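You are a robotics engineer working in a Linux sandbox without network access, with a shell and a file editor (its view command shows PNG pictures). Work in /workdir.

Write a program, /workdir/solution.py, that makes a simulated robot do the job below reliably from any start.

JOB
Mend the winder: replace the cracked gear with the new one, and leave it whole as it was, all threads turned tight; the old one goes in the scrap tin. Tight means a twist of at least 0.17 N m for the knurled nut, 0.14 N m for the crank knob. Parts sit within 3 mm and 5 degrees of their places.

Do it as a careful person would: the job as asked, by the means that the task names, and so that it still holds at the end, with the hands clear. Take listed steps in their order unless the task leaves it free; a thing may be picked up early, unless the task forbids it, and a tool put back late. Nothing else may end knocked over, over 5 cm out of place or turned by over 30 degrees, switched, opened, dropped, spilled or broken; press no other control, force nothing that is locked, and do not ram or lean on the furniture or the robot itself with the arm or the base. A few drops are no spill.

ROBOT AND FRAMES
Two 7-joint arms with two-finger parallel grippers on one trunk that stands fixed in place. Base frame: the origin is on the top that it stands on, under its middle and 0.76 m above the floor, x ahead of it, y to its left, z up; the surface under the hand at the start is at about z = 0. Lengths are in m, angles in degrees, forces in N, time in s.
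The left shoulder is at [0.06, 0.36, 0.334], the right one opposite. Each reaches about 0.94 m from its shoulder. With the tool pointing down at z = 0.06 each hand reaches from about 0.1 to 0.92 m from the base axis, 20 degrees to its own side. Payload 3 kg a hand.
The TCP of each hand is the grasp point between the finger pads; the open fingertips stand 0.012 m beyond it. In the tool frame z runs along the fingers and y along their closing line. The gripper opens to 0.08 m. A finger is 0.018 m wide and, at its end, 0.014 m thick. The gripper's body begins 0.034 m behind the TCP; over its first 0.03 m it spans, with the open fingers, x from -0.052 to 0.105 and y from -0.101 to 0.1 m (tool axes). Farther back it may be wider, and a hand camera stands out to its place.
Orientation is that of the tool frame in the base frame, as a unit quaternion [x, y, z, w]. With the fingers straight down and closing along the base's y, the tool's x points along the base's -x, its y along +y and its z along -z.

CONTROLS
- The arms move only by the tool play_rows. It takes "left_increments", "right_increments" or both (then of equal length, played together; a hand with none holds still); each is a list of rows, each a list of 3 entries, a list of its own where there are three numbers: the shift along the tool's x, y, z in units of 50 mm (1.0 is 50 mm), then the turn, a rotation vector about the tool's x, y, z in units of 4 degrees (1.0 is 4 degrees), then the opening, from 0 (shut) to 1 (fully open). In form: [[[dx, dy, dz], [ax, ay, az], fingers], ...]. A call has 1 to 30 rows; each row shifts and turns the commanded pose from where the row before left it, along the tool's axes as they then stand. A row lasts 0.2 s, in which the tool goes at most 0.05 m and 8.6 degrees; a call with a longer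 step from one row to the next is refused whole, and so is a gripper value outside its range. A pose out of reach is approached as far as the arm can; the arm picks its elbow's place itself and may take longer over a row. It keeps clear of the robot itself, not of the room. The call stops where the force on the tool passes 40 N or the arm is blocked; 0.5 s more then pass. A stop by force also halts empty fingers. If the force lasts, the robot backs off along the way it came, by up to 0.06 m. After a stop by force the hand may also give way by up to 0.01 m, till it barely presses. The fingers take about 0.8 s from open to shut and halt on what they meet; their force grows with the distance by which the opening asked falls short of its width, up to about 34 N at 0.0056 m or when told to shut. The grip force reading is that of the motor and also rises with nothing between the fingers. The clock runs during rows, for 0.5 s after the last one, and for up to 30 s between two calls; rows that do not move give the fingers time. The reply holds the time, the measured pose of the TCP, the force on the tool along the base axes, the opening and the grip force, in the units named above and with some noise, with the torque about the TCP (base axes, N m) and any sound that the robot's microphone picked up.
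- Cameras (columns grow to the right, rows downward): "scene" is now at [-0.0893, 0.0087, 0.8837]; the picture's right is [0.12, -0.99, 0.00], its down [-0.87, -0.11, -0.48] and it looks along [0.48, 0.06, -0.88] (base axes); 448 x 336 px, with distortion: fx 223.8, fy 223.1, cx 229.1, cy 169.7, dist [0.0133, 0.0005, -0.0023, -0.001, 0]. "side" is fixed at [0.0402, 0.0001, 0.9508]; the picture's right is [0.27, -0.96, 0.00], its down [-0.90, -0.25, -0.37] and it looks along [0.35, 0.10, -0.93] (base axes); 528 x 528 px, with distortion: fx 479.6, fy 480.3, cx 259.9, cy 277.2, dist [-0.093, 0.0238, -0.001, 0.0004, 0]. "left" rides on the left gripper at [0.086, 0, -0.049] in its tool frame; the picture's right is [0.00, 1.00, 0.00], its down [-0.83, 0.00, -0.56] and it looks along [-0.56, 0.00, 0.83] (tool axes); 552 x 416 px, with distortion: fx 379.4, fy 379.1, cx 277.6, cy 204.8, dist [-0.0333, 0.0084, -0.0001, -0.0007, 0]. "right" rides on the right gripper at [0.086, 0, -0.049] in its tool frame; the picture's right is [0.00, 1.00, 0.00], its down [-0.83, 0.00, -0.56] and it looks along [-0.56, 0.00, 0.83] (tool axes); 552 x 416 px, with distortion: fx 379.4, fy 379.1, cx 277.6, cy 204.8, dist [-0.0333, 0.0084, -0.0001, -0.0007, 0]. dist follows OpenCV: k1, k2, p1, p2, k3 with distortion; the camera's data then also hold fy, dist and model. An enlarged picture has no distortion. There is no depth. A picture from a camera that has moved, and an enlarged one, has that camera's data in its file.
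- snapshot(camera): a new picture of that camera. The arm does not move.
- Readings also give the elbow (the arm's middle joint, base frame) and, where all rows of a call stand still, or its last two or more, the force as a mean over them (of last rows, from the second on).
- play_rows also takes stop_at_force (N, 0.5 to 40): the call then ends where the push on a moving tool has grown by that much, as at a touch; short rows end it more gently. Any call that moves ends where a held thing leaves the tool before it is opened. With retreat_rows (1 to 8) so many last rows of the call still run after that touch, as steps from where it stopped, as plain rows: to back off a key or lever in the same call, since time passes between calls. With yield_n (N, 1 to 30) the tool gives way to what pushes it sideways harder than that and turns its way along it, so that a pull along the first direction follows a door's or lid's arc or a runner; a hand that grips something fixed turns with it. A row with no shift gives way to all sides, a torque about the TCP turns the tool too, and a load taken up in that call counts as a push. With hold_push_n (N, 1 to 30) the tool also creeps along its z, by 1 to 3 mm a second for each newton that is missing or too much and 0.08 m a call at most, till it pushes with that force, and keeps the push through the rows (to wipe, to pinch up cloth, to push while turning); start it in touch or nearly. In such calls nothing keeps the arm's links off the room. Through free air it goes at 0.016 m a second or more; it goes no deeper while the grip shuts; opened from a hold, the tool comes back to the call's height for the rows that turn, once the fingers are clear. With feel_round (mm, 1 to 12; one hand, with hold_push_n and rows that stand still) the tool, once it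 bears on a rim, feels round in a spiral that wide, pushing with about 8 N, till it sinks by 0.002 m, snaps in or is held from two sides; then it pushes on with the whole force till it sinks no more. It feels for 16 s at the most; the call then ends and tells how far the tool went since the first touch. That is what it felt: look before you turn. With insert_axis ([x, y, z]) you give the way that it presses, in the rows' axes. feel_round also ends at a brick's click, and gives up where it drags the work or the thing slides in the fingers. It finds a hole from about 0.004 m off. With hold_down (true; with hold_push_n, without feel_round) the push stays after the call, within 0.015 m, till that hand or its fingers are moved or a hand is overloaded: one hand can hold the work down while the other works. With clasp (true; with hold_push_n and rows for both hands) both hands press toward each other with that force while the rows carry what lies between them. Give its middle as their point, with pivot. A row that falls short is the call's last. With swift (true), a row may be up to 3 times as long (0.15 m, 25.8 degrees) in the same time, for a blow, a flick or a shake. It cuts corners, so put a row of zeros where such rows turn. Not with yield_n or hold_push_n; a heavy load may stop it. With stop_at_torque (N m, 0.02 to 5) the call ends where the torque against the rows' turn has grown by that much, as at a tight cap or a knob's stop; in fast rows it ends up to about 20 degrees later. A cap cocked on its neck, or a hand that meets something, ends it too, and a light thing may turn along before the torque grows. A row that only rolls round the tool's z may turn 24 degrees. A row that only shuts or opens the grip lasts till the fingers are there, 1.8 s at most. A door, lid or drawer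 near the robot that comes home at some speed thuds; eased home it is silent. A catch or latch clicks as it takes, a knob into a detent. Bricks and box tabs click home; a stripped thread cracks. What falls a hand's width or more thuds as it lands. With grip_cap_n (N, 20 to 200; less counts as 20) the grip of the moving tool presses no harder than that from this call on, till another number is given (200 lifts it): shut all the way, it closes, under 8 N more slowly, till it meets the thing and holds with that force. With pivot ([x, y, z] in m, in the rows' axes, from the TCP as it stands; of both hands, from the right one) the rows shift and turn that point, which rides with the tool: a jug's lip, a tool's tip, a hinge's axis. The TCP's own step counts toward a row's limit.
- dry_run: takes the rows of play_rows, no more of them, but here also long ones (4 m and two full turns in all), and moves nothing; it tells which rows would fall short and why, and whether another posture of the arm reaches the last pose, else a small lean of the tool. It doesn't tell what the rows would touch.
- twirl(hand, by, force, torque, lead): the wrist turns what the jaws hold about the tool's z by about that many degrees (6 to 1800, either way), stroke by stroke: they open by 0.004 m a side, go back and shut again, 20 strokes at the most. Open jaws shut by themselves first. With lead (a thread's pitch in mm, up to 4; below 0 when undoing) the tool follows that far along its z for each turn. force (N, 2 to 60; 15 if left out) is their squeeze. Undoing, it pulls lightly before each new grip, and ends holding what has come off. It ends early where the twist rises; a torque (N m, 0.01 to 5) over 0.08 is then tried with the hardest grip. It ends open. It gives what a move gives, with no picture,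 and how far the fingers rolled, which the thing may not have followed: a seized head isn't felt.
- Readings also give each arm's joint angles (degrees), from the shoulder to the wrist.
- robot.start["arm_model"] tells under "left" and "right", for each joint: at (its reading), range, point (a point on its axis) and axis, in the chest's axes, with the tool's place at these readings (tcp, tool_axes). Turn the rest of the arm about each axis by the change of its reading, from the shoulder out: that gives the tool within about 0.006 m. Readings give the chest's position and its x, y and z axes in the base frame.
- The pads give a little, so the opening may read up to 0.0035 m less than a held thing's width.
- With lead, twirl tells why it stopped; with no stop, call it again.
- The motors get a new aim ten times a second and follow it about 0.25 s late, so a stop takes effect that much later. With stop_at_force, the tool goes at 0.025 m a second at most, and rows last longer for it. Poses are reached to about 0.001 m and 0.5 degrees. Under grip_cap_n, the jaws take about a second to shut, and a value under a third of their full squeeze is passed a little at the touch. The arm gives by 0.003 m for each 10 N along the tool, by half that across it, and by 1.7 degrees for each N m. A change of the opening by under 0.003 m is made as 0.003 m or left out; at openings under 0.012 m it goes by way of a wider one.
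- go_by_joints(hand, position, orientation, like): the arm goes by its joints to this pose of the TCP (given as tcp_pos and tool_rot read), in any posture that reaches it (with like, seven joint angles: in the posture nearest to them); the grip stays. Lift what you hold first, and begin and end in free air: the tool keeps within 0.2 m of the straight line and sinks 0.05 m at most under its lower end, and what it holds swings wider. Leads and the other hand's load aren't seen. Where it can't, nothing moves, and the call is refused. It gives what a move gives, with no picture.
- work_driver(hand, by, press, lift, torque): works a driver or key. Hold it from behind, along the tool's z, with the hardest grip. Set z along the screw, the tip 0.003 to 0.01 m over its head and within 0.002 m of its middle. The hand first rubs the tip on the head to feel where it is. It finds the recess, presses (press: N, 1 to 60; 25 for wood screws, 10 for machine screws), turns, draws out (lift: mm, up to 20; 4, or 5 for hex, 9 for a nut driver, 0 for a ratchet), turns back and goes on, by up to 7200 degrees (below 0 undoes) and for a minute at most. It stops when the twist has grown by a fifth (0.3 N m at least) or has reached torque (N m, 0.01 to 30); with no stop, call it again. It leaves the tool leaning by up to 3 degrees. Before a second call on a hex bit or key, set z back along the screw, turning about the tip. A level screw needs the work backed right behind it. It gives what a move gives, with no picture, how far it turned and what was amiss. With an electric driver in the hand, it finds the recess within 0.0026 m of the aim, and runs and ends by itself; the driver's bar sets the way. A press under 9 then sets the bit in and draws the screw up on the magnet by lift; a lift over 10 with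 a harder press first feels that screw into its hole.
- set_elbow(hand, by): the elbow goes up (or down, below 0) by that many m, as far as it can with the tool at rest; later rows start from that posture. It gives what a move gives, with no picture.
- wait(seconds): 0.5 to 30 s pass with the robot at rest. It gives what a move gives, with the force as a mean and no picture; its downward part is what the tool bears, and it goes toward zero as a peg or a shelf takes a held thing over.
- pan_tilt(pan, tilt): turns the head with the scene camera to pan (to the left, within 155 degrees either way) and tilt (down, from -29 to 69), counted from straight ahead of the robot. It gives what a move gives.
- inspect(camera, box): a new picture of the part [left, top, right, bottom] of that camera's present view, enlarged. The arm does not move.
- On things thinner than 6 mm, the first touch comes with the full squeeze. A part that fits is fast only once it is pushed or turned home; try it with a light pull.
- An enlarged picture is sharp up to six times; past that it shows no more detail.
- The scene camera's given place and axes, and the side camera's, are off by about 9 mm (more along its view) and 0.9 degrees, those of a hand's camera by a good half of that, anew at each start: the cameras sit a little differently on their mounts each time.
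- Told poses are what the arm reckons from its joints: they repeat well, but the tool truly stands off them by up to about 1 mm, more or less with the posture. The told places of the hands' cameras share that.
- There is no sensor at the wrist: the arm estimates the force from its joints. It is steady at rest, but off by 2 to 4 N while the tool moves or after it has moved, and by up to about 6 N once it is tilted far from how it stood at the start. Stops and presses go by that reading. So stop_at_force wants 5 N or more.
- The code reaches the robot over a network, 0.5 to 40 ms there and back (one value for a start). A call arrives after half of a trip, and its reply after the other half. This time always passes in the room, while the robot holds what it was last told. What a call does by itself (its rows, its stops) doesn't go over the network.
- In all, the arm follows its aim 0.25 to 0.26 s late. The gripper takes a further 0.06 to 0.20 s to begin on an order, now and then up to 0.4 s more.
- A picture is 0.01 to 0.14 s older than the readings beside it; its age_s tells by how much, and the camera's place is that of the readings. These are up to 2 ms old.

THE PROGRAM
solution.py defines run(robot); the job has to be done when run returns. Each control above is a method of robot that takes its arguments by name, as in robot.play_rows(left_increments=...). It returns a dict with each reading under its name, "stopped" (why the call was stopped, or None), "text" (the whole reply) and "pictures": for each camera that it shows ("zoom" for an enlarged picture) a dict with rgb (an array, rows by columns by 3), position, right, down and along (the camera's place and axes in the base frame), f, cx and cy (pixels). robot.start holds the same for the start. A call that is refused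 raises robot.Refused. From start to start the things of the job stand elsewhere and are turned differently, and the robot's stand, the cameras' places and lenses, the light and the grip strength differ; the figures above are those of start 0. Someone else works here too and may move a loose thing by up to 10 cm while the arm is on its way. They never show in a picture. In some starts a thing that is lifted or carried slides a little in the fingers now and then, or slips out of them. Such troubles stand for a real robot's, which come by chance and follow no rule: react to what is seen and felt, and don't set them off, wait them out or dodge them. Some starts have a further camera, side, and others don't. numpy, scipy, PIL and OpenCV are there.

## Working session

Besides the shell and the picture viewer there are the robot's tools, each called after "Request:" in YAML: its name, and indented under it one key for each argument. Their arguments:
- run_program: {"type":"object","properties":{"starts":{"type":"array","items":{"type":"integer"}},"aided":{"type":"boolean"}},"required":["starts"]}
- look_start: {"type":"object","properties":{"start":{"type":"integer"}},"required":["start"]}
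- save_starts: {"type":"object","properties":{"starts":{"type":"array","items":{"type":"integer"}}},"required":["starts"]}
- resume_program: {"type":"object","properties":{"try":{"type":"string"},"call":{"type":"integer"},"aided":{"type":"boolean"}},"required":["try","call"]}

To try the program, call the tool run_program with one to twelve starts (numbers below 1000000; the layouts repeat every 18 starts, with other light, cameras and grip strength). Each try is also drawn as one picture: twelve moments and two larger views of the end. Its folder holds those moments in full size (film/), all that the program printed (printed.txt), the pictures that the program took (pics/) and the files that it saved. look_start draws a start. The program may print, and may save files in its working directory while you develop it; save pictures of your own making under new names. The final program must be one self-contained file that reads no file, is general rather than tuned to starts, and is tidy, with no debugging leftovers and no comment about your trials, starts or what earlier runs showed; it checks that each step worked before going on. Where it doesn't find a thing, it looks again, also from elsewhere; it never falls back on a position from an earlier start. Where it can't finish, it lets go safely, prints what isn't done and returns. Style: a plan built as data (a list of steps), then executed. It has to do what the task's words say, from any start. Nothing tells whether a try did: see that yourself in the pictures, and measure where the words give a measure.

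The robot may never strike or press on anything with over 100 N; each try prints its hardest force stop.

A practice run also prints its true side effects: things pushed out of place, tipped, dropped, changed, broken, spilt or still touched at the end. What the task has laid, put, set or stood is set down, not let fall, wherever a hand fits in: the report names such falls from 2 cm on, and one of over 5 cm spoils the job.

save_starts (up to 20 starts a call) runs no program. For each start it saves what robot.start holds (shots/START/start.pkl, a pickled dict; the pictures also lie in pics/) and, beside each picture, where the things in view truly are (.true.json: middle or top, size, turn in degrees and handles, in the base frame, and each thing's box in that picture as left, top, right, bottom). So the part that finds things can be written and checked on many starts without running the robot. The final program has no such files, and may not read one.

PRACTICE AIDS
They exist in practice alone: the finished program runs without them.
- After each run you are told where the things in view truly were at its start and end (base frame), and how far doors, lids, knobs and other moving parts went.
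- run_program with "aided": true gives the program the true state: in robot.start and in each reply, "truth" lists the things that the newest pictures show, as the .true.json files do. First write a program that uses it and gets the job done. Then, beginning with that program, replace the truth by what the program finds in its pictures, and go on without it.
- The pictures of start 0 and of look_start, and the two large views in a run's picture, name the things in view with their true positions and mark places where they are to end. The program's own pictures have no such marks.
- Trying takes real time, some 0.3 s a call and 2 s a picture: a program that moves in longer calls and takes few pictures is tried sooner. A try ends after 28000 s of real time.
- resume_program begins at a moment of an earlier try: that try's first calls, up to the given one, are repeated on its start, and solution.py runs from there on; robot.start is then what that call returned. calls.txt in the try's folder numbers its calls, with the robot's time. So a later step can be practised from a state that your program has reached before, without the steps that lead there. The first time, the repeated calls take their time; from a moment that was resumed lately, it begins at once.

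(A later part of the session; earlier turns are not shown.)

View /workdir/v/side0.png

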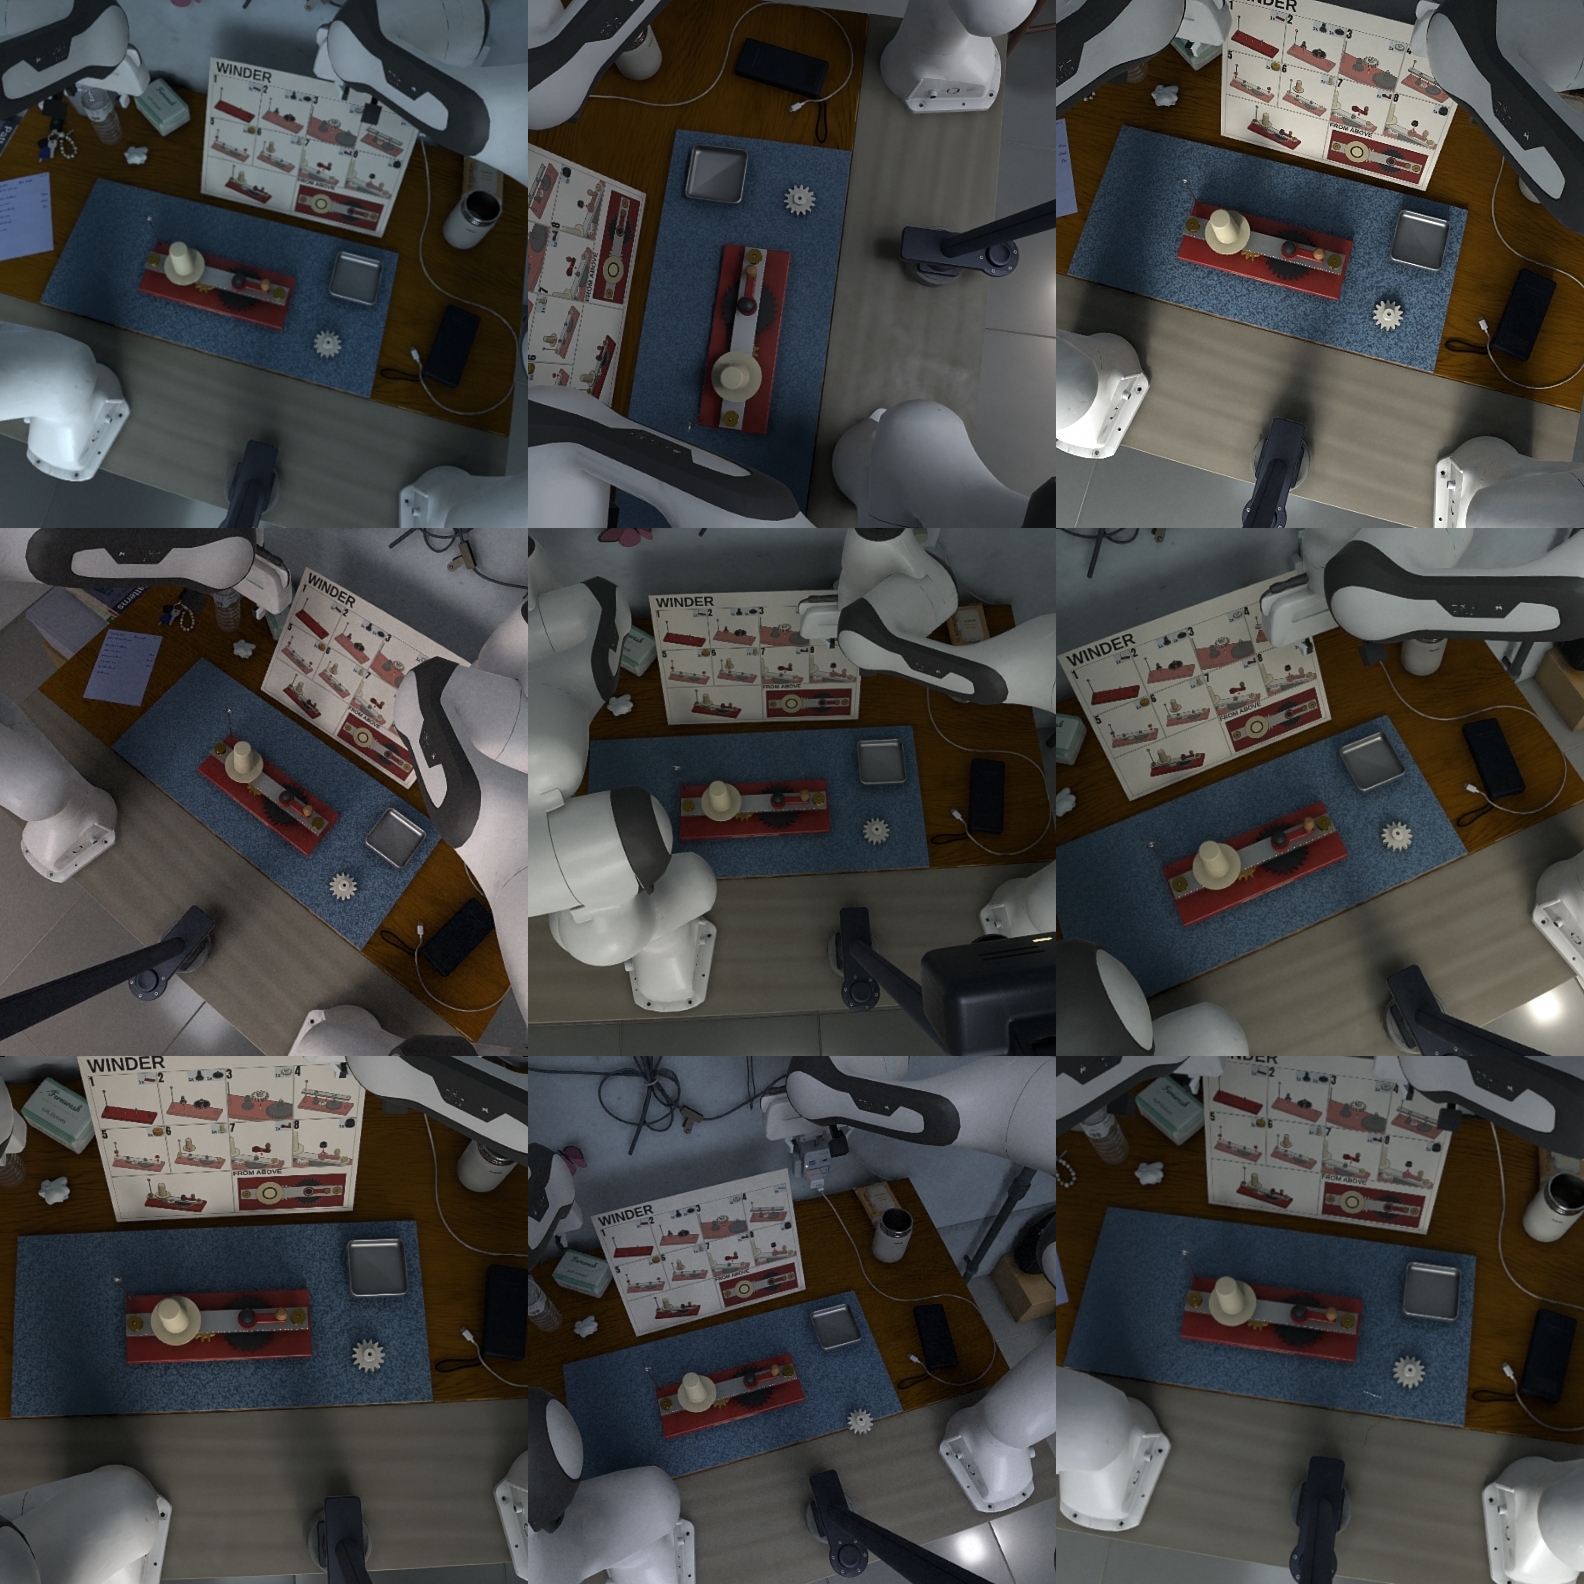

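View /workdir/v/scene.png

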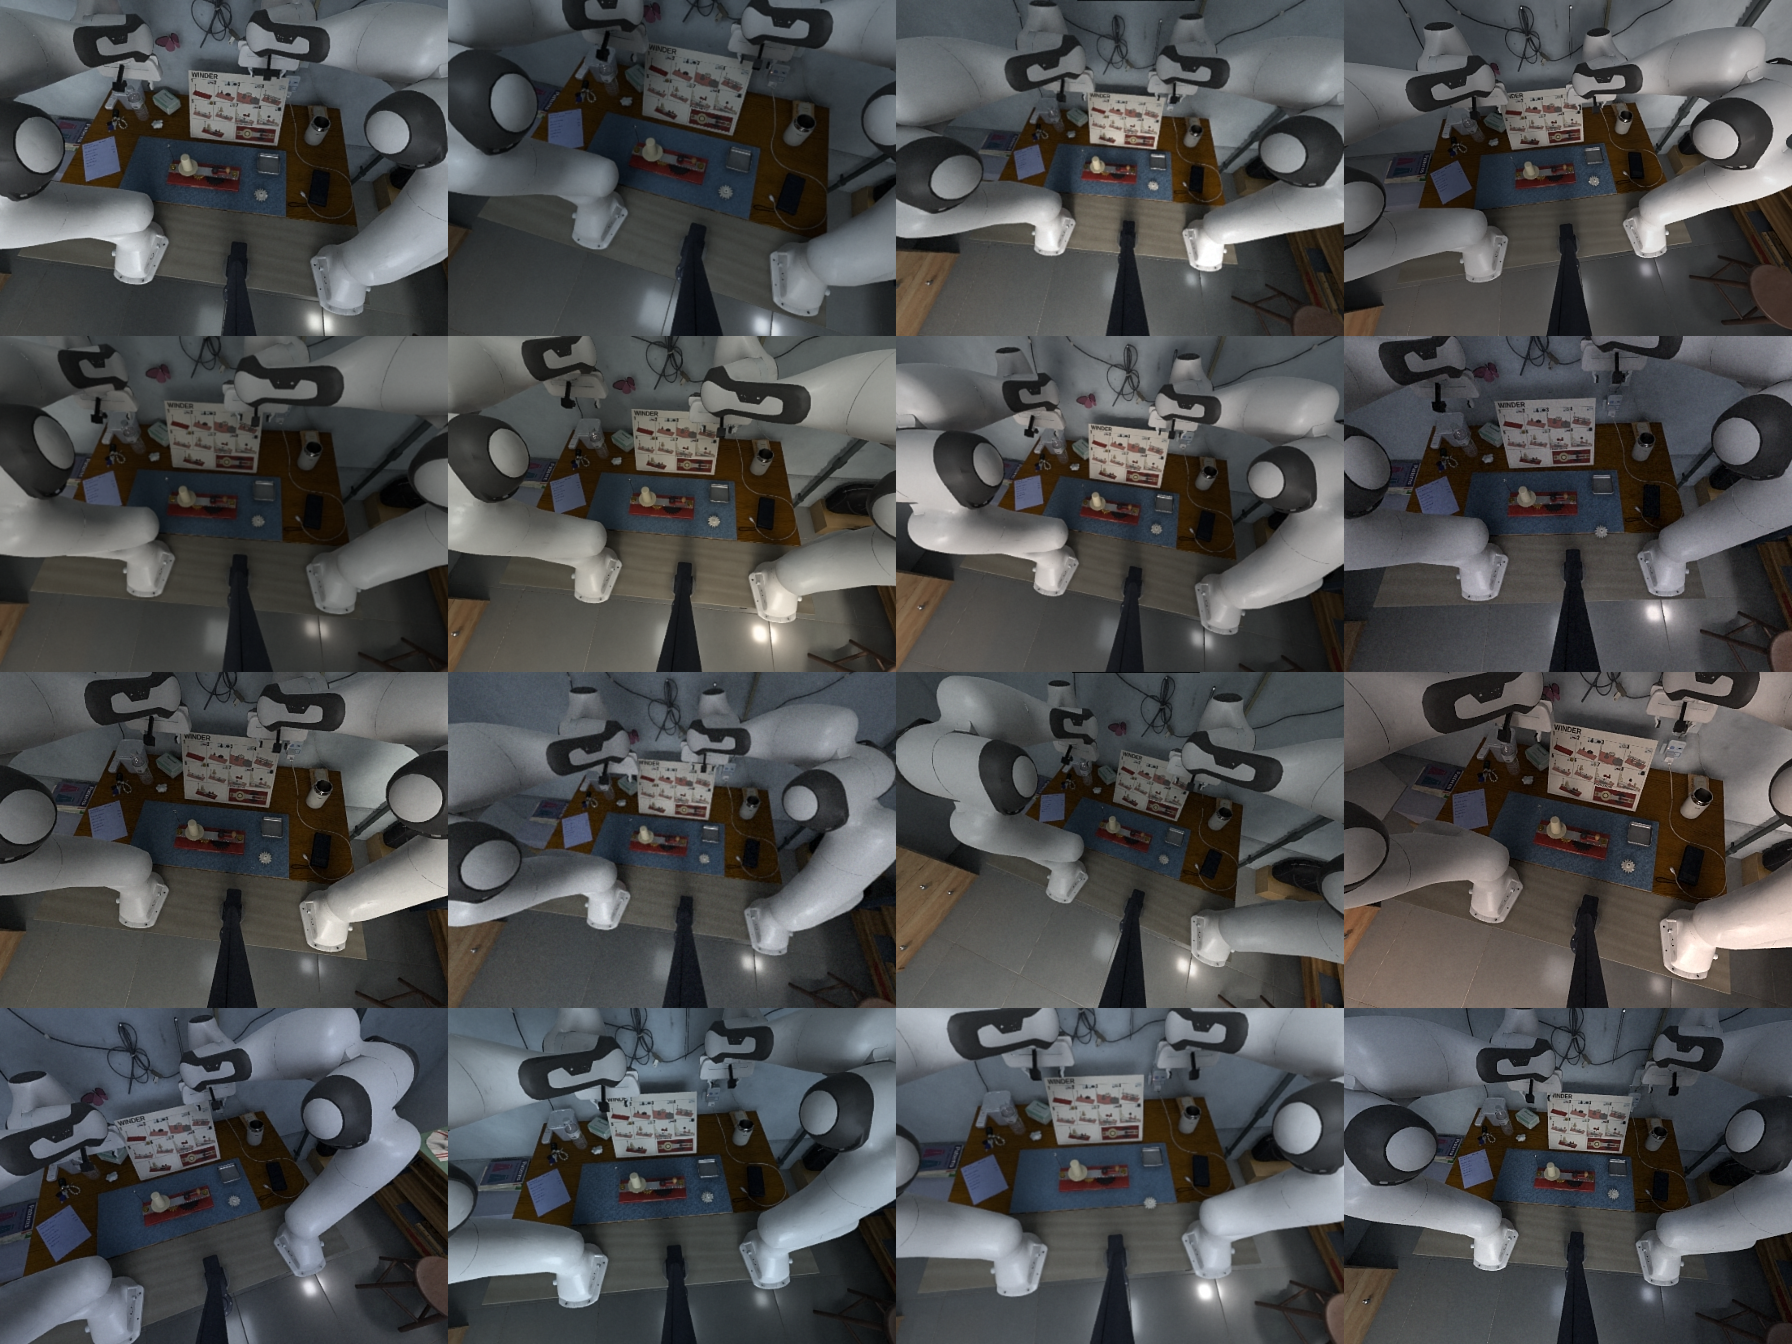

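```bash
cd /workdir; mkdir -p dev; cat > dev/lib0.py <<'E'
import numpy as np, cv2, pickle, time
from scipy.spatial.transform import Rotation as Rot

def down(yaw=0.0, pitch=0.0):
    """tool down; yaw about base z; pitch about the tool y"""
    return Rot.from_euler('z', yaw, degrees=True) * Rot.from_quat([0,1,0,0]) * Rot.from_euler('y', pitch, degrees=True)

class Arm:
    def __init__(s, robot, hand):
        s.r=robot; s.h=hand; s.last=robot.start; s.grip=robot.start[hand+'_opening']/0.08
    def upd(s, rep):
        s.last=rep; return rep
    @property
    def p(s): return np.array(s.last[s.h+'_tcp_pos'])
    @property
    def R(s): return Rot.from_quat(s.last[s.h+'_tool_rot'])
    @property
    def F(s): return np.array(s.last[s.h+'_contact_force'])
    def show(s, tag=''):
        l=s.last; h=s.h
        e=(s.R*down().inv()).as_rotvec(degrees=True)
        print(tag, 't',l['time'], h, l[h+'_tcp_pos'], np.round(e,2), 'F',l[h+'_contact_force'],'M',l[h+'_moment'],'op',l[h+'_opening'],'gf',l[h+'_grip_force'],'J',l[h+'_joint angles'],'stop',l['stopped'])
    def rows(s, p, R, step=0.04, ang=8.0, grip=None, p0=None, R0=None):
        p0=s.p if p0 is None else p0; R0=s.R if R0 is None else R0
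        g=s.grip if grip is None else grip
        d=np.array(p)-p0; rv=(R0.inv()*R).as_rotvec(degrees=True)
        n=max(1,int(np.ceil(max(np.linalg.norm(d)/step, np.linalg.norm(rv)/ang))))
        out=[]; Rc=R0
        for i in range(n):
            out.append([list(map(float,Rc.inv().apply(d/n)/0.05)), list(map(float,rv/n/4)), float(g)])
            Rc=Rc*Rot.from_rotvec(rv/n,degrees=True)
        return out
    def play(s, rows, **kw):
        for i in range(0,len(rows),30):
            rep=s.upd(s.r.play_rows(**{s.h+'_increments':rows[i:i+30]}, **kw))
            if rep['stopped']: break
        s.grip=rows[-1][2]
        return rep
    def go(s, p, R=None, step=0.04, ang=8.0, grip=None, **kw):
        return s.play(s.rows(p, s.R if R is None else R, step, ang, grip), **kw)
    def fingers(s, w, **kw):
        return s.play([[[0,0,0],[0,0,0],float(w/0.08)]], **kw)
def look_at(cam, target, yaw_hint=None):
    pass
def save(name, pic):
    cv2.imwrite(name+'.png', pic['rgb'][:,:,::-1])
    pickle.dump(pic, open(name+'.pkl','wb'))
E
cat > dev/e1.py <<'E'
def run(robot):
    L=Arm(robot,'left'); R=Arm(robot,'right')
    rep=robot.inspect(camera='side', box=[195,50,425,240]); print(rep['text']); print(rep['pictures'].keys())
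    R.go([0.45,-0.25,0.35], down()); R.show()
    print(R.last['text'], R.last['pictures'].keys())
    R.go([0.40,-0.35,0.35], down()); R.show()
    L.go([0.42,0.08,0.33], down(0,15)); L.show()
    robot.snapshot(camera='left')
    L.go([0.33,0.18,0.30], down(0)); L.show()
    robot.snapshot(camera='left')
    L.go([0.30,0.18,0.22], down(0)); L.show()
    robot.snapshot(camera='left')
    L.go([0.33,0.10,0.17], down(0)); L.show()
    robot.snapshot(camera='left')
    L.go([0.33,0.10,0.25], down(0)); L.show()
    L.go([0.33,0.28,0.25], down(0)); L.show()
    robot.snapshot(camera='left')
    L.go([0.33,0.45,0.35], down(0)); L.show()
    for b in ([195,50,320,150],[305,70,425,170],[195,120,320,210],[290,140,410,240],[135,205,305,335]):
        rep=robot.inspect(camera='side', box=b)
E
cat dev/lib0.py dev/e1.py > solution.py
```

```text
(no output)
```

Request:
run_program:
  starts: [0]
  aided: true

```text
start 0: the program ran to its end; ended at 14 s after 20 calls; force stops 0; side effects: none; picture: runs/002_start0/film.png
truly, at the start (base frame, m): large gear middle [0.355, 0.13, 0.047], turned -90.0 degrees; new gear middle [0.295, -0.07, 0.018], turned -90.0 degrees; bridge plate middle [0.355, 0.18, 0.051], turned -90.0 degrees; crank middle [0.355, 0.105, 0.081], turned -90.0 degrees; winding cone middle [0.355, 0.244, 0.105], turned -90.0 degrees; knurled nut middle [0.355, 0.312, 0.062], turned -90.0 degrees; knurled nut middle [0.355, 0.048, 0.062], turned -90.0 degrees; crank knob middle [0.355, 0.13, 0.08], turned -90.0 degrees; cracked gear middle [0.355, 0.201, 0.034], turned -90.0 degrees; scrap tin top [0.445, -0.095, 0.012], turned -90.0 degrees; clip jaw middle [0.838, 0.113, 0.346], turned to 1.9 degrees (shut -18.0, open 28.0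); steel clip middle [0.847, 0.123, 0.338], turned -92.0 degrees; bottle cap middle [0.659, 0.555, 0.185], turned -78.0 degrees; winder leaflet middle [0.659, 0.078, 0.133], turned -90.0 degrees; phone charger middle [0.81, -0.154, 0.126], turned -90.0 degrees; aerial cable end middle [0.831, 0.217, 0.363]
truly, at the end (base frame, m): large gear middle [0.355, 0.13, 0.047], turned -90.0 degrees; new gear middle [0.295, -0.07, 0.018], turned -90.0 degrees; bridge plate middle [0.355, 0.18, 0.051], turned -90.0 degrees; crank middle [0.355, 0.105, 0.081], turned -90.0 degrees; winding cone middle [0.355, 0.244, 0.105], turned -90.0 degrees; knurled nut middle [0.355, 0.312, 0.062], turned -90.0 degrees; knurled nut middle [0.355, 0.048, 0.062], turned -90.0 degrees; crank knob middle [0.355, 0.13, 0.08], turned -90.0 degrees; cracked gear middle [0.355, 0.201, 0.034], turned -90.0 degrees; scrap tin top [0.445, -0.095, 0.012], turned -90.0 degrees; power bank middle [0.361, -0.315, 0.012], turned -101.0 degrees; charging cable middle [0.465, -0.309, 0.014]; charging cable plug middle [0.325, -0.248, 0.003], turned -54.0 degrees; insulated flask middle [0.628, -0.303, 0.061], turned -98.0 degrees; bottle cap middle [0.659, 0.555, 0.185], turned -78.0 degrees; wrist strap middle [0.276, -0.23, 0.002]
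truly, parts that move: clip jaw turns from -18 (shut) to 28 (open) degrees: 1.9 at the start, 1.9 to 1.9 on the way, 1.9 at the end
2.23 times; it has an f, cx and cy of its own
dict_keys(['zoom'])
 t 2.7 right [0.4509, -0.2489, 0.3492] [0. 0. 0.] F [-0.6, 0.6, 1.8] M [-0.2, -0.07, -0.01] op 0.08 gf 0.1 J [17.9, -25.6, -1.9, 142.2, -0.9, 63.4, 16.6] stop None
time: 2.7
left_tcp_pos: [0.5008, 0.407, 0.3557]
left_tool_rot: [0.0, 1.0, 0.0, 0.0]
left_contact_force: [-1.3, 1.2, -1.5]
left_moment: [-0.14, -0.02, -0.02]
left_opening: 0.08
left_grip_force: 0.0
left_joint angles: [-5.8, -19.1, -0.3, 135.5, -0.1, 63.5, -6.0]
left_elbow: [0.035, 0.358, 0.66]
right_tcp_pos: [0.4509, -0.2489, 0.3492]
right_tool_rot: [0.0, 1.0, 0.0, 0.0]
right_contact_force: [-0.6, 0.6, 1.8]
right_moment: [-0.2, -0.07, -0.01]
right_opening: 0.08
right_grip_force: 0.1
right_joint angles: [17.9, -25.6, -1.9, 142.2, -0.9, 63.4, 16.6]
right_elbow: [0.002, -0.3821, 0.6549]
right joints allow a turn about the tool's z of: [110.0, -280.0]
chest position: [-0.0, 0.0002, 0.334]
chest axes: [[1.0, 0.0, 0.0], [0.0, 1.0, 0.0], [0.0, 0.0, 1.0]]
head pan, tilt: [7.0, 61.4] dict_keys([])
 t 3.8 right [0.3995, -0.3508, 0.3509] [ 0.23 -0.11  0.11] F [0.0, 0.7, 1.5] M [-0.25, -0.09, -0.03] op 0.08 gf 0.1 J [11.6, -39.5, -9.1, 151.9, -6.0, 67.2, 6.9] stop None
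 t 6.3 left [0.4192, 0.0801, 0.3302] [ 0.11 15.06 -0.23] F [0.0, 0.1, -0.3] M [-0.18, 0.15, -0.1] op 0.08 gf 0.0 J [10.9, -8.9, 22.7, 126.3, 11.9, 75.2, 28.4] stop None
 t 7.6 left [0.3304, 0.1793, 0.2984] [-0.46 -0.23  0.34] F [0.3, -0.1, 0.3] M [-0.09, -0.07, -0.2] op 0.08 gf 0.1 J [14.1, -41.4, 19.2, 159.8, 14.9, 60.4, 21.7] stop None
 t 8.7 left [0.2991, 0.1809, 0.2208] [ 0.46  0.   -0.11] F [0.4, 0.0, 0.0] M [-0.06, 0.02, 0.11] op 0.08 gf 0.1 J [17.6, -38.5, 23.3, 170.0, 18.9, 48.0, 23.2] stop None
 t 10.1 left [0.3304, 0.0996, 0.1705] [-0.11  0.34  0.  ] F [-0.4, 1.0, -0.1] M [-0.12, -0.13, -0.12] op 0.08 gf 0.0 J [13.3, -14.0, 33.3, 159.8, 14.6, 33.0, 33.4] stop None
 t 11.0 left [0.329, 0.1003, 0.25] [-0.23 -0.34  0.23] F [-1.1, 0.5, -1.6] M [-0.13, -0.16, -0.2] op 0.08 gf 0.1 J [16.0, -27.1, 29.2, 156.3, 17.1, 48.7, 31.2] stop None
 t 12.5 left [0.3306, 0.2793, 0.2506] [-0.11  0.34 -0.34] F [-0.2, 0.0, -0.2] M [-0.07, -0.18, -0.2] op 0.08 gf 0.2 J [6.7, -45.4, 11.3, 170.5, 10.1, 55.1, 8.6] stop None
 t 14.0 left [0.3294, 0.45, 0.3507] [ 0.11 -0.34  0.11] F [-1.0, 1.9, -1.4] M [-0.18, -0.19, -0.12] op 0.08 gf 0.1 J [-9.6, -52.0, -7.6, 159.1, -6.4, 72.4, -12.2] stop None
```

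```bash
cd /workdir/runs/002_start0; ls . pics film; cat calls.txt; head -5 printed.txt; cat pics/001_zoom.json
```

```text
.:
calls.txt
film
film.png
pics
printed.txt
solution.py

film:
00_0s.png
01_0s.png
02_6s.png
03_6s.png
04_6s.png
05_6s.png
06_12s.png
07_12s.png
08_12s.png
09_12s.png
10_14s.png
11_14s.png

pics:
000_left.json
000_left.png
000_right.json
000_right.png
000_scene.json
000_scene.png
000_side.json
000_side.png
001_zoom.json
001_zoom.png
006_left.json
006_left.png
008_left.json
008_left.png
010_left.json
010_left.png
012_left.json
012_left.png
016_left.json
016_left.png
018_zoom.json
018_zoom.png
019_zoom.json
019_zoom.png
020_zoom.json
020_zoom.png
021_zoom.json
021_zoom.png
022_zoom.json
022_zoom.png
1 0.1 s inspect
2 2.7 s play_rows
3 3.8 s play_rows
4 6.3 s play_rows
5 6.3 s snapshot
6 7.6 s play_rows
7 7.6 s snapshot
8 8.7 s play_rows
9 8.7 s snapshot
10 10.1 s play_rows
11 10.1 s snapshot
12 11.0 s play_rows
13 12.5 s play_rows
14 12.5 s snapshot
15 14.0 s play_rows
16 14.0 s inspect
17 14.0 s inspect
18 14.0 s inspect
19 14.1 s inspect
20 14.1 s inspect
2.23 times; it has an f, cx and cy of its own
dict_keys(['zoom'])
 t 2.7 right [0.4509, -0.2489, 0.3492] [0. 0. 0.] F [-0.6, 0.6, 1.8] M [-0.2, -0.07, -0.01] op 0.08 gf 0.1 J [17.9, -25.6, -1.9, 142.2, -0.9, 63.4, 16.6] stop None
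time: 2.7
left_tcp_pos: [0.5008, 0.407, 0.3557]
{"position": [0.0402, 0.0001, 0.9508], "right": [0.2733, -0.9619, 0.0], "down": [-0.8953, -0.2543, -0.3658], "along": [0.3519, 0.1, -0.9307], "f": 1071.5, "cx": 148.1, "cy": 566.4, "age_s": 0.044}
```

```bash
cd /workdir; cat > dev/mont.py <<'E'
import sys,cv2,numpy as np,glob
def mont(out,files,cols=3,w=552,h=416,gain=True,label=True):
    ims=[]
    for f in files:
        i=cv2.imread(f)
        s=min(w/i.shape[1],h/i.shape[0])
        i=cv2.resize(i,None,fx=s,fy=s,interpolation=cv2.INTER_CUBIC if s>1 else cv2.INTER_AREA)
        if gain: i=(255*(i/255.)**0.7).astype(np.uint8)
        c=np.zeros((h,w,3),np.uint8); c[:min(h,i.shape[0]),:min(w,i.shape[1])]=i[:h,:w]
        if label: cv2.putText(c,'/'.join(f.split('/')[-3::2])[-30:-4],(3,13),0,0.45,(0,255,255),1)
        ims.append(c)
    while len(ims)%cols: ims.append(np.zeros((h,w,3),np.uint8))
    cv2.imwrite(out,np.vstack([np.hstack(ims[r:r+cols]) for r in range(0,len(ims),cols)]))
if __name__=='__main__':
    out,cols,w=sys.argv[1],int(sys.argv[2]),int(sys.argv[3])
    mont(out,sys.argv[4:],cols,w,int(w*416/552))
E
python3 dev/mont.py v/a.png 2 760 runs/002_start0/pics/0{18,19,20,21}_zoom.png; python3 dev/mont.py v/b.png 2 760 runs/002_start0/pics/0{08,10,12,16}_left.png
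```

```text
(no output)
```

View /workdir/v/a.png

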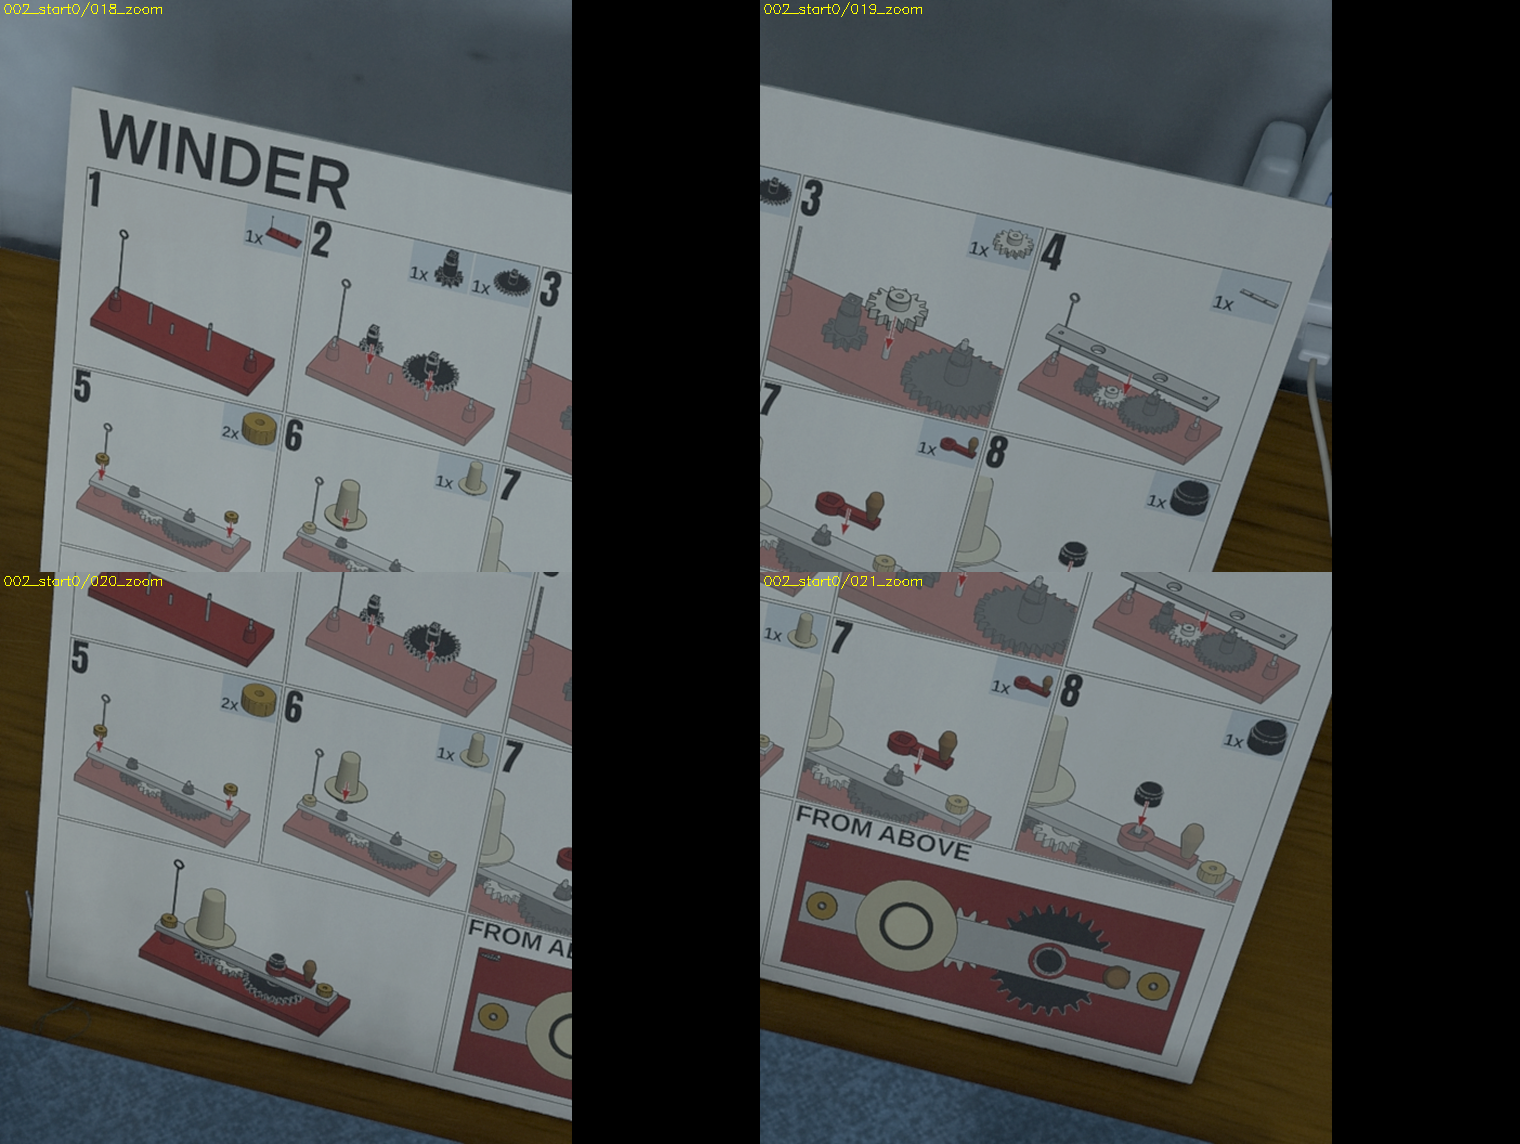

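View /workdir/v/b.png

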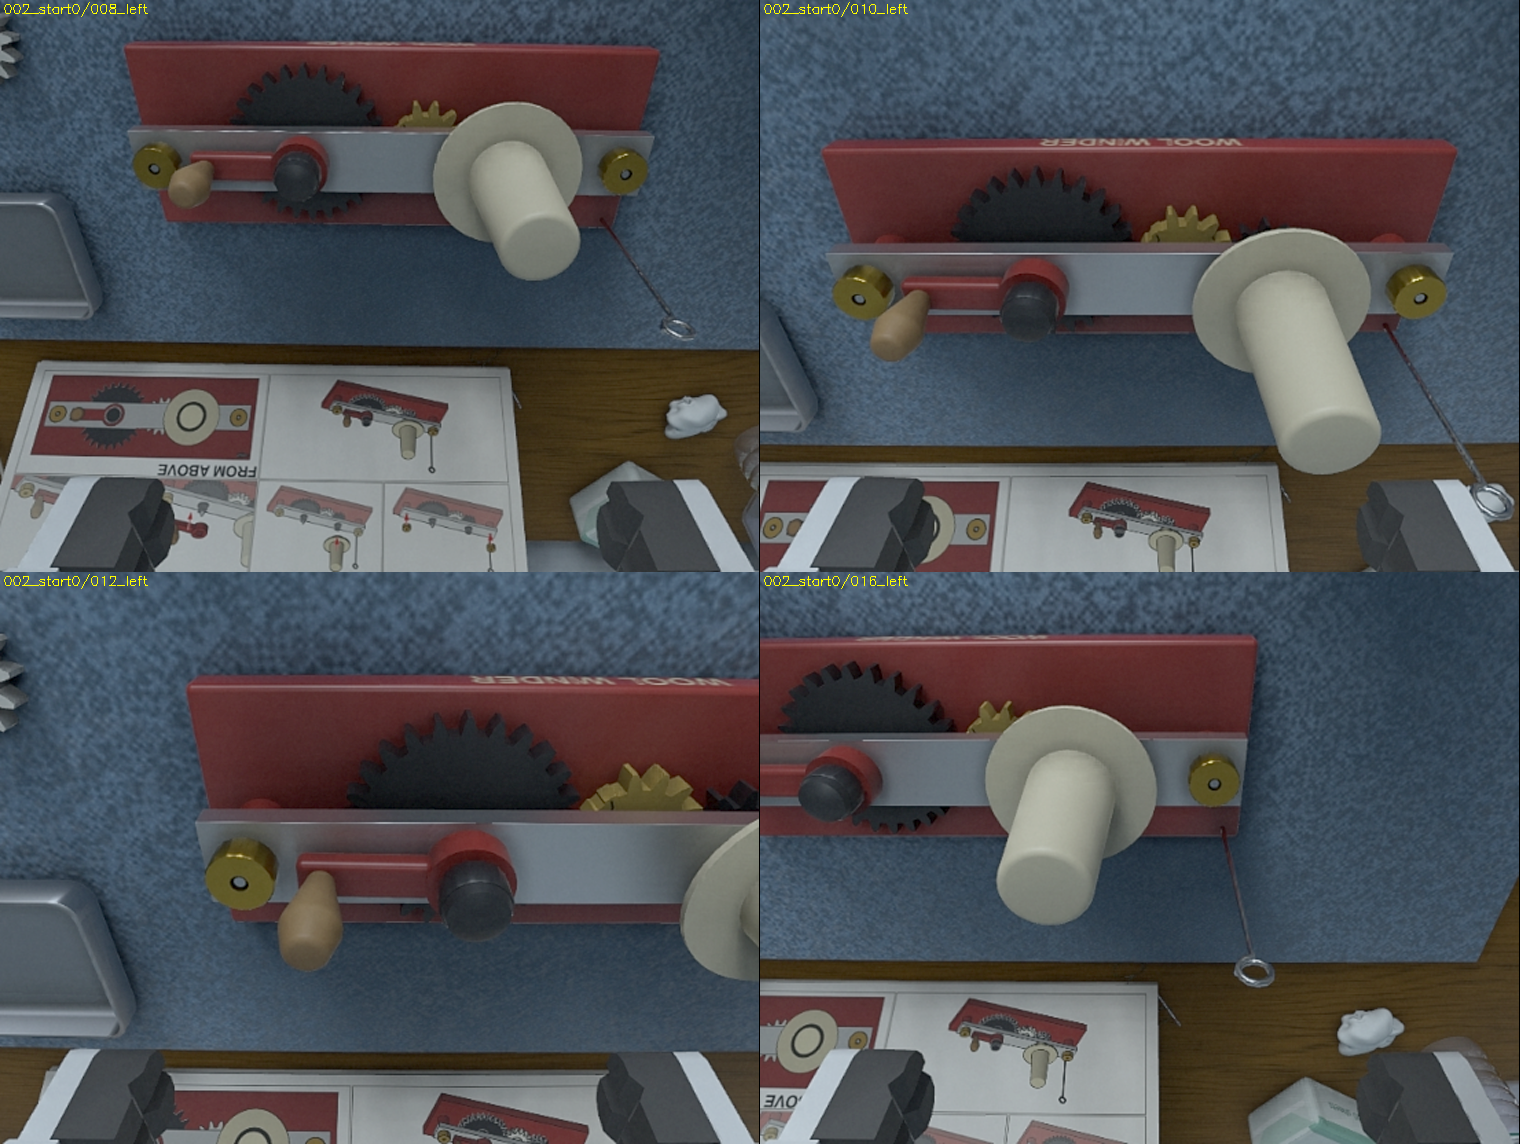

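```bash
cd /workdir; cat > dev/geo.py <<'E'
import json,numpy as np,cv2
def load(f):
    f=f.replace('.png','')
    c=json.load(open(f+'.json')); c['rgb']=cv2.imread(f+'.png')[:,:,::-1].copy(); return c
def Rm(c):
    M=np.array([c['right'],c['down'],c['along']]).T
    u,_,vt=np.linalg.svd(M); return u@vt
def K(c): return np.array([[c['f'],0,c['cx']],[0,c.get('fy',c['f']),c['cy']],[0,0,1]])
def D(c): return np.array(c.get('dist',[0]*5),float)
def ray(c,uv):
    n=cv2.undistortPoints(np.array(uv,float).reshape(-1,1,2),K(c),D(c)).reshape(-1,2)
    d=np.c_[n,np.ones(len(n))]@Rm(c).T
    return d/np.linalg.norm(d,axis=1)[:,None]
def proj(c,P):
    Q=(np.array(P,float).reshape(-1,3)-c['position'])@Rm(c)
    return cv2.projectPoints(Q,np.zeros(3),np.zeros(3),K(c),D(c))[0].reshape(-1,2)
def tri(obs):
    A=np.zeros((3,3));b=np.zeros(3)
    for c,uv in obs:
        d=ray(c,uv)[0];M=np.eye(3)-np.outer(d,d);A+=M;b+=M@c['position']
    return np.linalg.solve(A,b)
def onz(c,uv,z):
    d=ray(c,uv);p=np.array(c['position']);return p+d*((z-p[2])/d[:,2])[:,None]
E
cd dev; python3 -c "
from geo import *
a,b,c,d=[load(f'../runs/002_start0/pics/0{k}_left') for k in ('08','10','12','16')]
s=552/760
P=lambda x,y:((x%760)*s,(y%572)*s)
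print('eye',tri([(a,P(677,328)),(b,P(1492,500)),(d,P(1253,971))]))
print('foot',tri([(a,P(603,220)),(b,P(1386,325)),(d,P(1223,829))]))
print('nutL',tri([(a,P(625,173)),(b,P(1420,298)),(d,P(1214,784))]))
print('nutR',tri([(a,P(154,168)),(b,P(858,299)),(c,P(239,883))]))
print('cornerL',tri([(a,P(658,50)),(b,P(1456,150)),(d,P(1256,640))]))
print('cornerR',tri([(a,P(125,46)),(b,P(823,150)),(c,P(188,686))]))
"
cd ..; cat > dev/e2.py <<'E'
def run(robot):
    L=Arm(robot,'left'); R=Arm(robot,'right')
    L.go([0.42,0.2,0.35], down(0)); L.show()
    R.go([0.42,-0.25,0.36], down(0)); R.show()
    R.go([0.42,-0.25,0.36], down(90)); R.show()
    R.go([0.42,-0.22,0.36], down(90,-56)); R.show()
    robot.snapshot(camera='right')
    L.go([0.42,0.2,0.35], down(-90)); L.show()
    robot.snapshot(camera='right')
    L.fingers(0.025)
    robot.snapshot(camera='right')
    robot.inspect(camera='right',box=[200,140,360,260])
    robot.snapshot(camera='left')
    L.go([0.42,0.2,0.35], down(0)); L.show()
    robot.inspect(camera='right',box=[200,140,360,260])
    L.fingers(0.0)
    robot.snapshot(camera='left')
E
cat dev/lib0.py dev/e2.py > solution.py
```

```text
eye [0.40687789 0.32414222 0.1455415 ]
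foot [0.40785543 0.3262133  0.02911402]
nutL [0.35671463 0.31218006 0.07160862]
nutR [0.35585389 0.04771285 0.0711569 ]
cornerL [0.30036566 0.33410389 0.02614321]
cornerR [0.30014147 0.02629767 0.02406968]
```

Request:
run_program:
  starts: [0]
  aided: true

```text
start 0: the program ran to its end; ended at 17 s after 15 calls; force stops 0; side effects: none; picture: runs/003_start0/film.png
truly, at the start (base frame, m): large gear middle [0.355, 0.13, 0.047], turned -90.0 degrees; new gear middle [0.295, -0.07, 0.018], turned -90.0 degrees; bridge plate middle [0.355, 0.18, 0.051], turned -90.0 degrees; crank middle [0.355, 0.105, 0.081], turned -90.0 degrees; winding cone middle [0.355, 0.244, 0.105], turned -90.0 degrees; knurled nut middle [0.355, 0.312, 0.062], turned -90.0 degrees; knurled nut middle [0.355, 0.048, 0.062], turned -90.0 degrees; crank knob middle [0.355, 0.13, 0.08], turned -90.0 degrees; cracked gear middle [0.355, 0.201, 0.034], turned -90.0 degrees; scrap tin top [0.445, -0.095, 0.012], turned -90.0 degrees; clip jaw middle [0.838, 0.113, 0.346], turned to 1.9 degrees (shut -18.0, open 28.0); steel clip middle [0.847, 0.123, 0.338], turned -92.0 degrees; bottle cap middle [0.659, 0.555, 0.185], turned -78.0 degrees; winder leaflet middle [0.659, 0.078, 0.133], turned -90.0 degrees; phone charger middle [0.81, -0.154, 0.126], turned -90.0 degrees; aerial cable end middle [0.831, 0.217, 0.363]
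truly, at the end (base frame, m): large gear middle [0.355, 0.13, 0.047], turned -90.0 degrees; small gear middle [0.355, 0.244, 0.047], turned -90.0 degrees; new gear middle [0.295, -0.07, 0.018], turned -90.0 degrees; bridge plate middle [0.355, 0.18, 0.051], turned -90.0 degrees; crank middle [0.355, 0.105, 0.081], turned -90.0 degrees; winding cone middle [0.355, 0.244, 0.105], turned -90.0 degrees; knurled nut middle [0.355, 0.312, 0.062], turned -90.0 degrees; knurled nut middle [0.355, 0.048, 0.062], turned -90.0 degrees; crank knob middle [0.355, 0.13, 0.08], turned -90.0 degrees; cracked gear middle [0.355, 0.201, 0.034], turned -90.0 degrees; scrap tin top [0.445, -0.095, 0.012], turned -90.0 degrees; winder base middle [0.355, 0.18, 0.068], turned -90.0 degrees; work board middle [0.375, 0.18, 0.004], turned -90.0 degrees; charging cable middle [0.465, -0.309, 0.014]; power bank middle [0.361, -0.315, 0.012], turned -101.0 degrees; scrap tin middle [0.445, -0.095, 0.019], turned -90.0 degrees
truly, parts that move: clip jaw turns from -18 (shut) to 28 (open) degrees: 1.9 at the start, 1.9 to 1.9 on the way, 1.9 at the end
 t 1.9 left [0.4191, 0.1998, 0.3495] [ 0.11 -0.11  0.  ] F [-1.1, 0.9, -1.0] M [-0.22, 0.2, -0.08] op 0.08 gf 0.1 J [6.0, -29.3, 16.4, 144.1, 8.7, 64.4, 16.6] stop None
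 t 4.0 right [0.42, -0.2504, 0.3598] [ 0.23 -0.23  0.  ] F [0.0, 1.9, 1.3] M [-0.35, 0.05, 0.1] op 0.08 gf 0.0 J [18.7, -31.9, -1.6, 145.7, -0.8, 66.0, 17.6] stop None
 t 6.9 right [0.4199, -0.2504, 0.3597] [ 0.13  0.13 90.32] F [-1.4, 1.7, 1.0] M [-0.19, -0.29, 0.15] op 0.08 gf 0.0 J [37.1, -33.4, -17.8, 145.3, -10.4, 67.3, -64.2] stop None
 t 9.0 right [0.4203, -0.22, 0.3602] [ 43.36 -43.75  81.72] F [-2.1, 1.0, 3.8] M [-0.52, -0.16, -0.16] op 0.08 gf 0.0 J [54.6, -48.9, -50.0, 156.9, 25.9, 47.7, -93.5] stop None
 t 11.9 left [0.4207, 0.2005, 0.3494] [  0.13   0.13 -90.16] F [-0.2, 0.0, -1.7] M [0.04, 0.0, -0.11] op 0.08 gf 0.1 J [22.8, -27.9, 1.0, 144.0, 0.4, 63.8, -66.6] stop None
 t 16.2 left [0.4197, 0.2002, 0.3507] [-0.11  0.    0.11] F [-0.7, 0.7, 0.3] M [0.1, -0.09, -0.02] op 0.0252 gf 0.2 J [6.6, -29.1, 15.7, 143.9, 8.5, 64.6, 16.8] stop None
```

```bash
cd /workdir; ls runs/003_start0/pics | grep png;  python3 dev/mont.py v/a.png 3 552 $(ls runs/003_start0/pics/*.png | tail -n 7)
```

```text
000_left.png
000_right.png
000_scene.png
000_side.png
006_right.png
009_right.png
011_right.png
012_zoom.png
013_left.png
015_zoom.png
018_left.png
```

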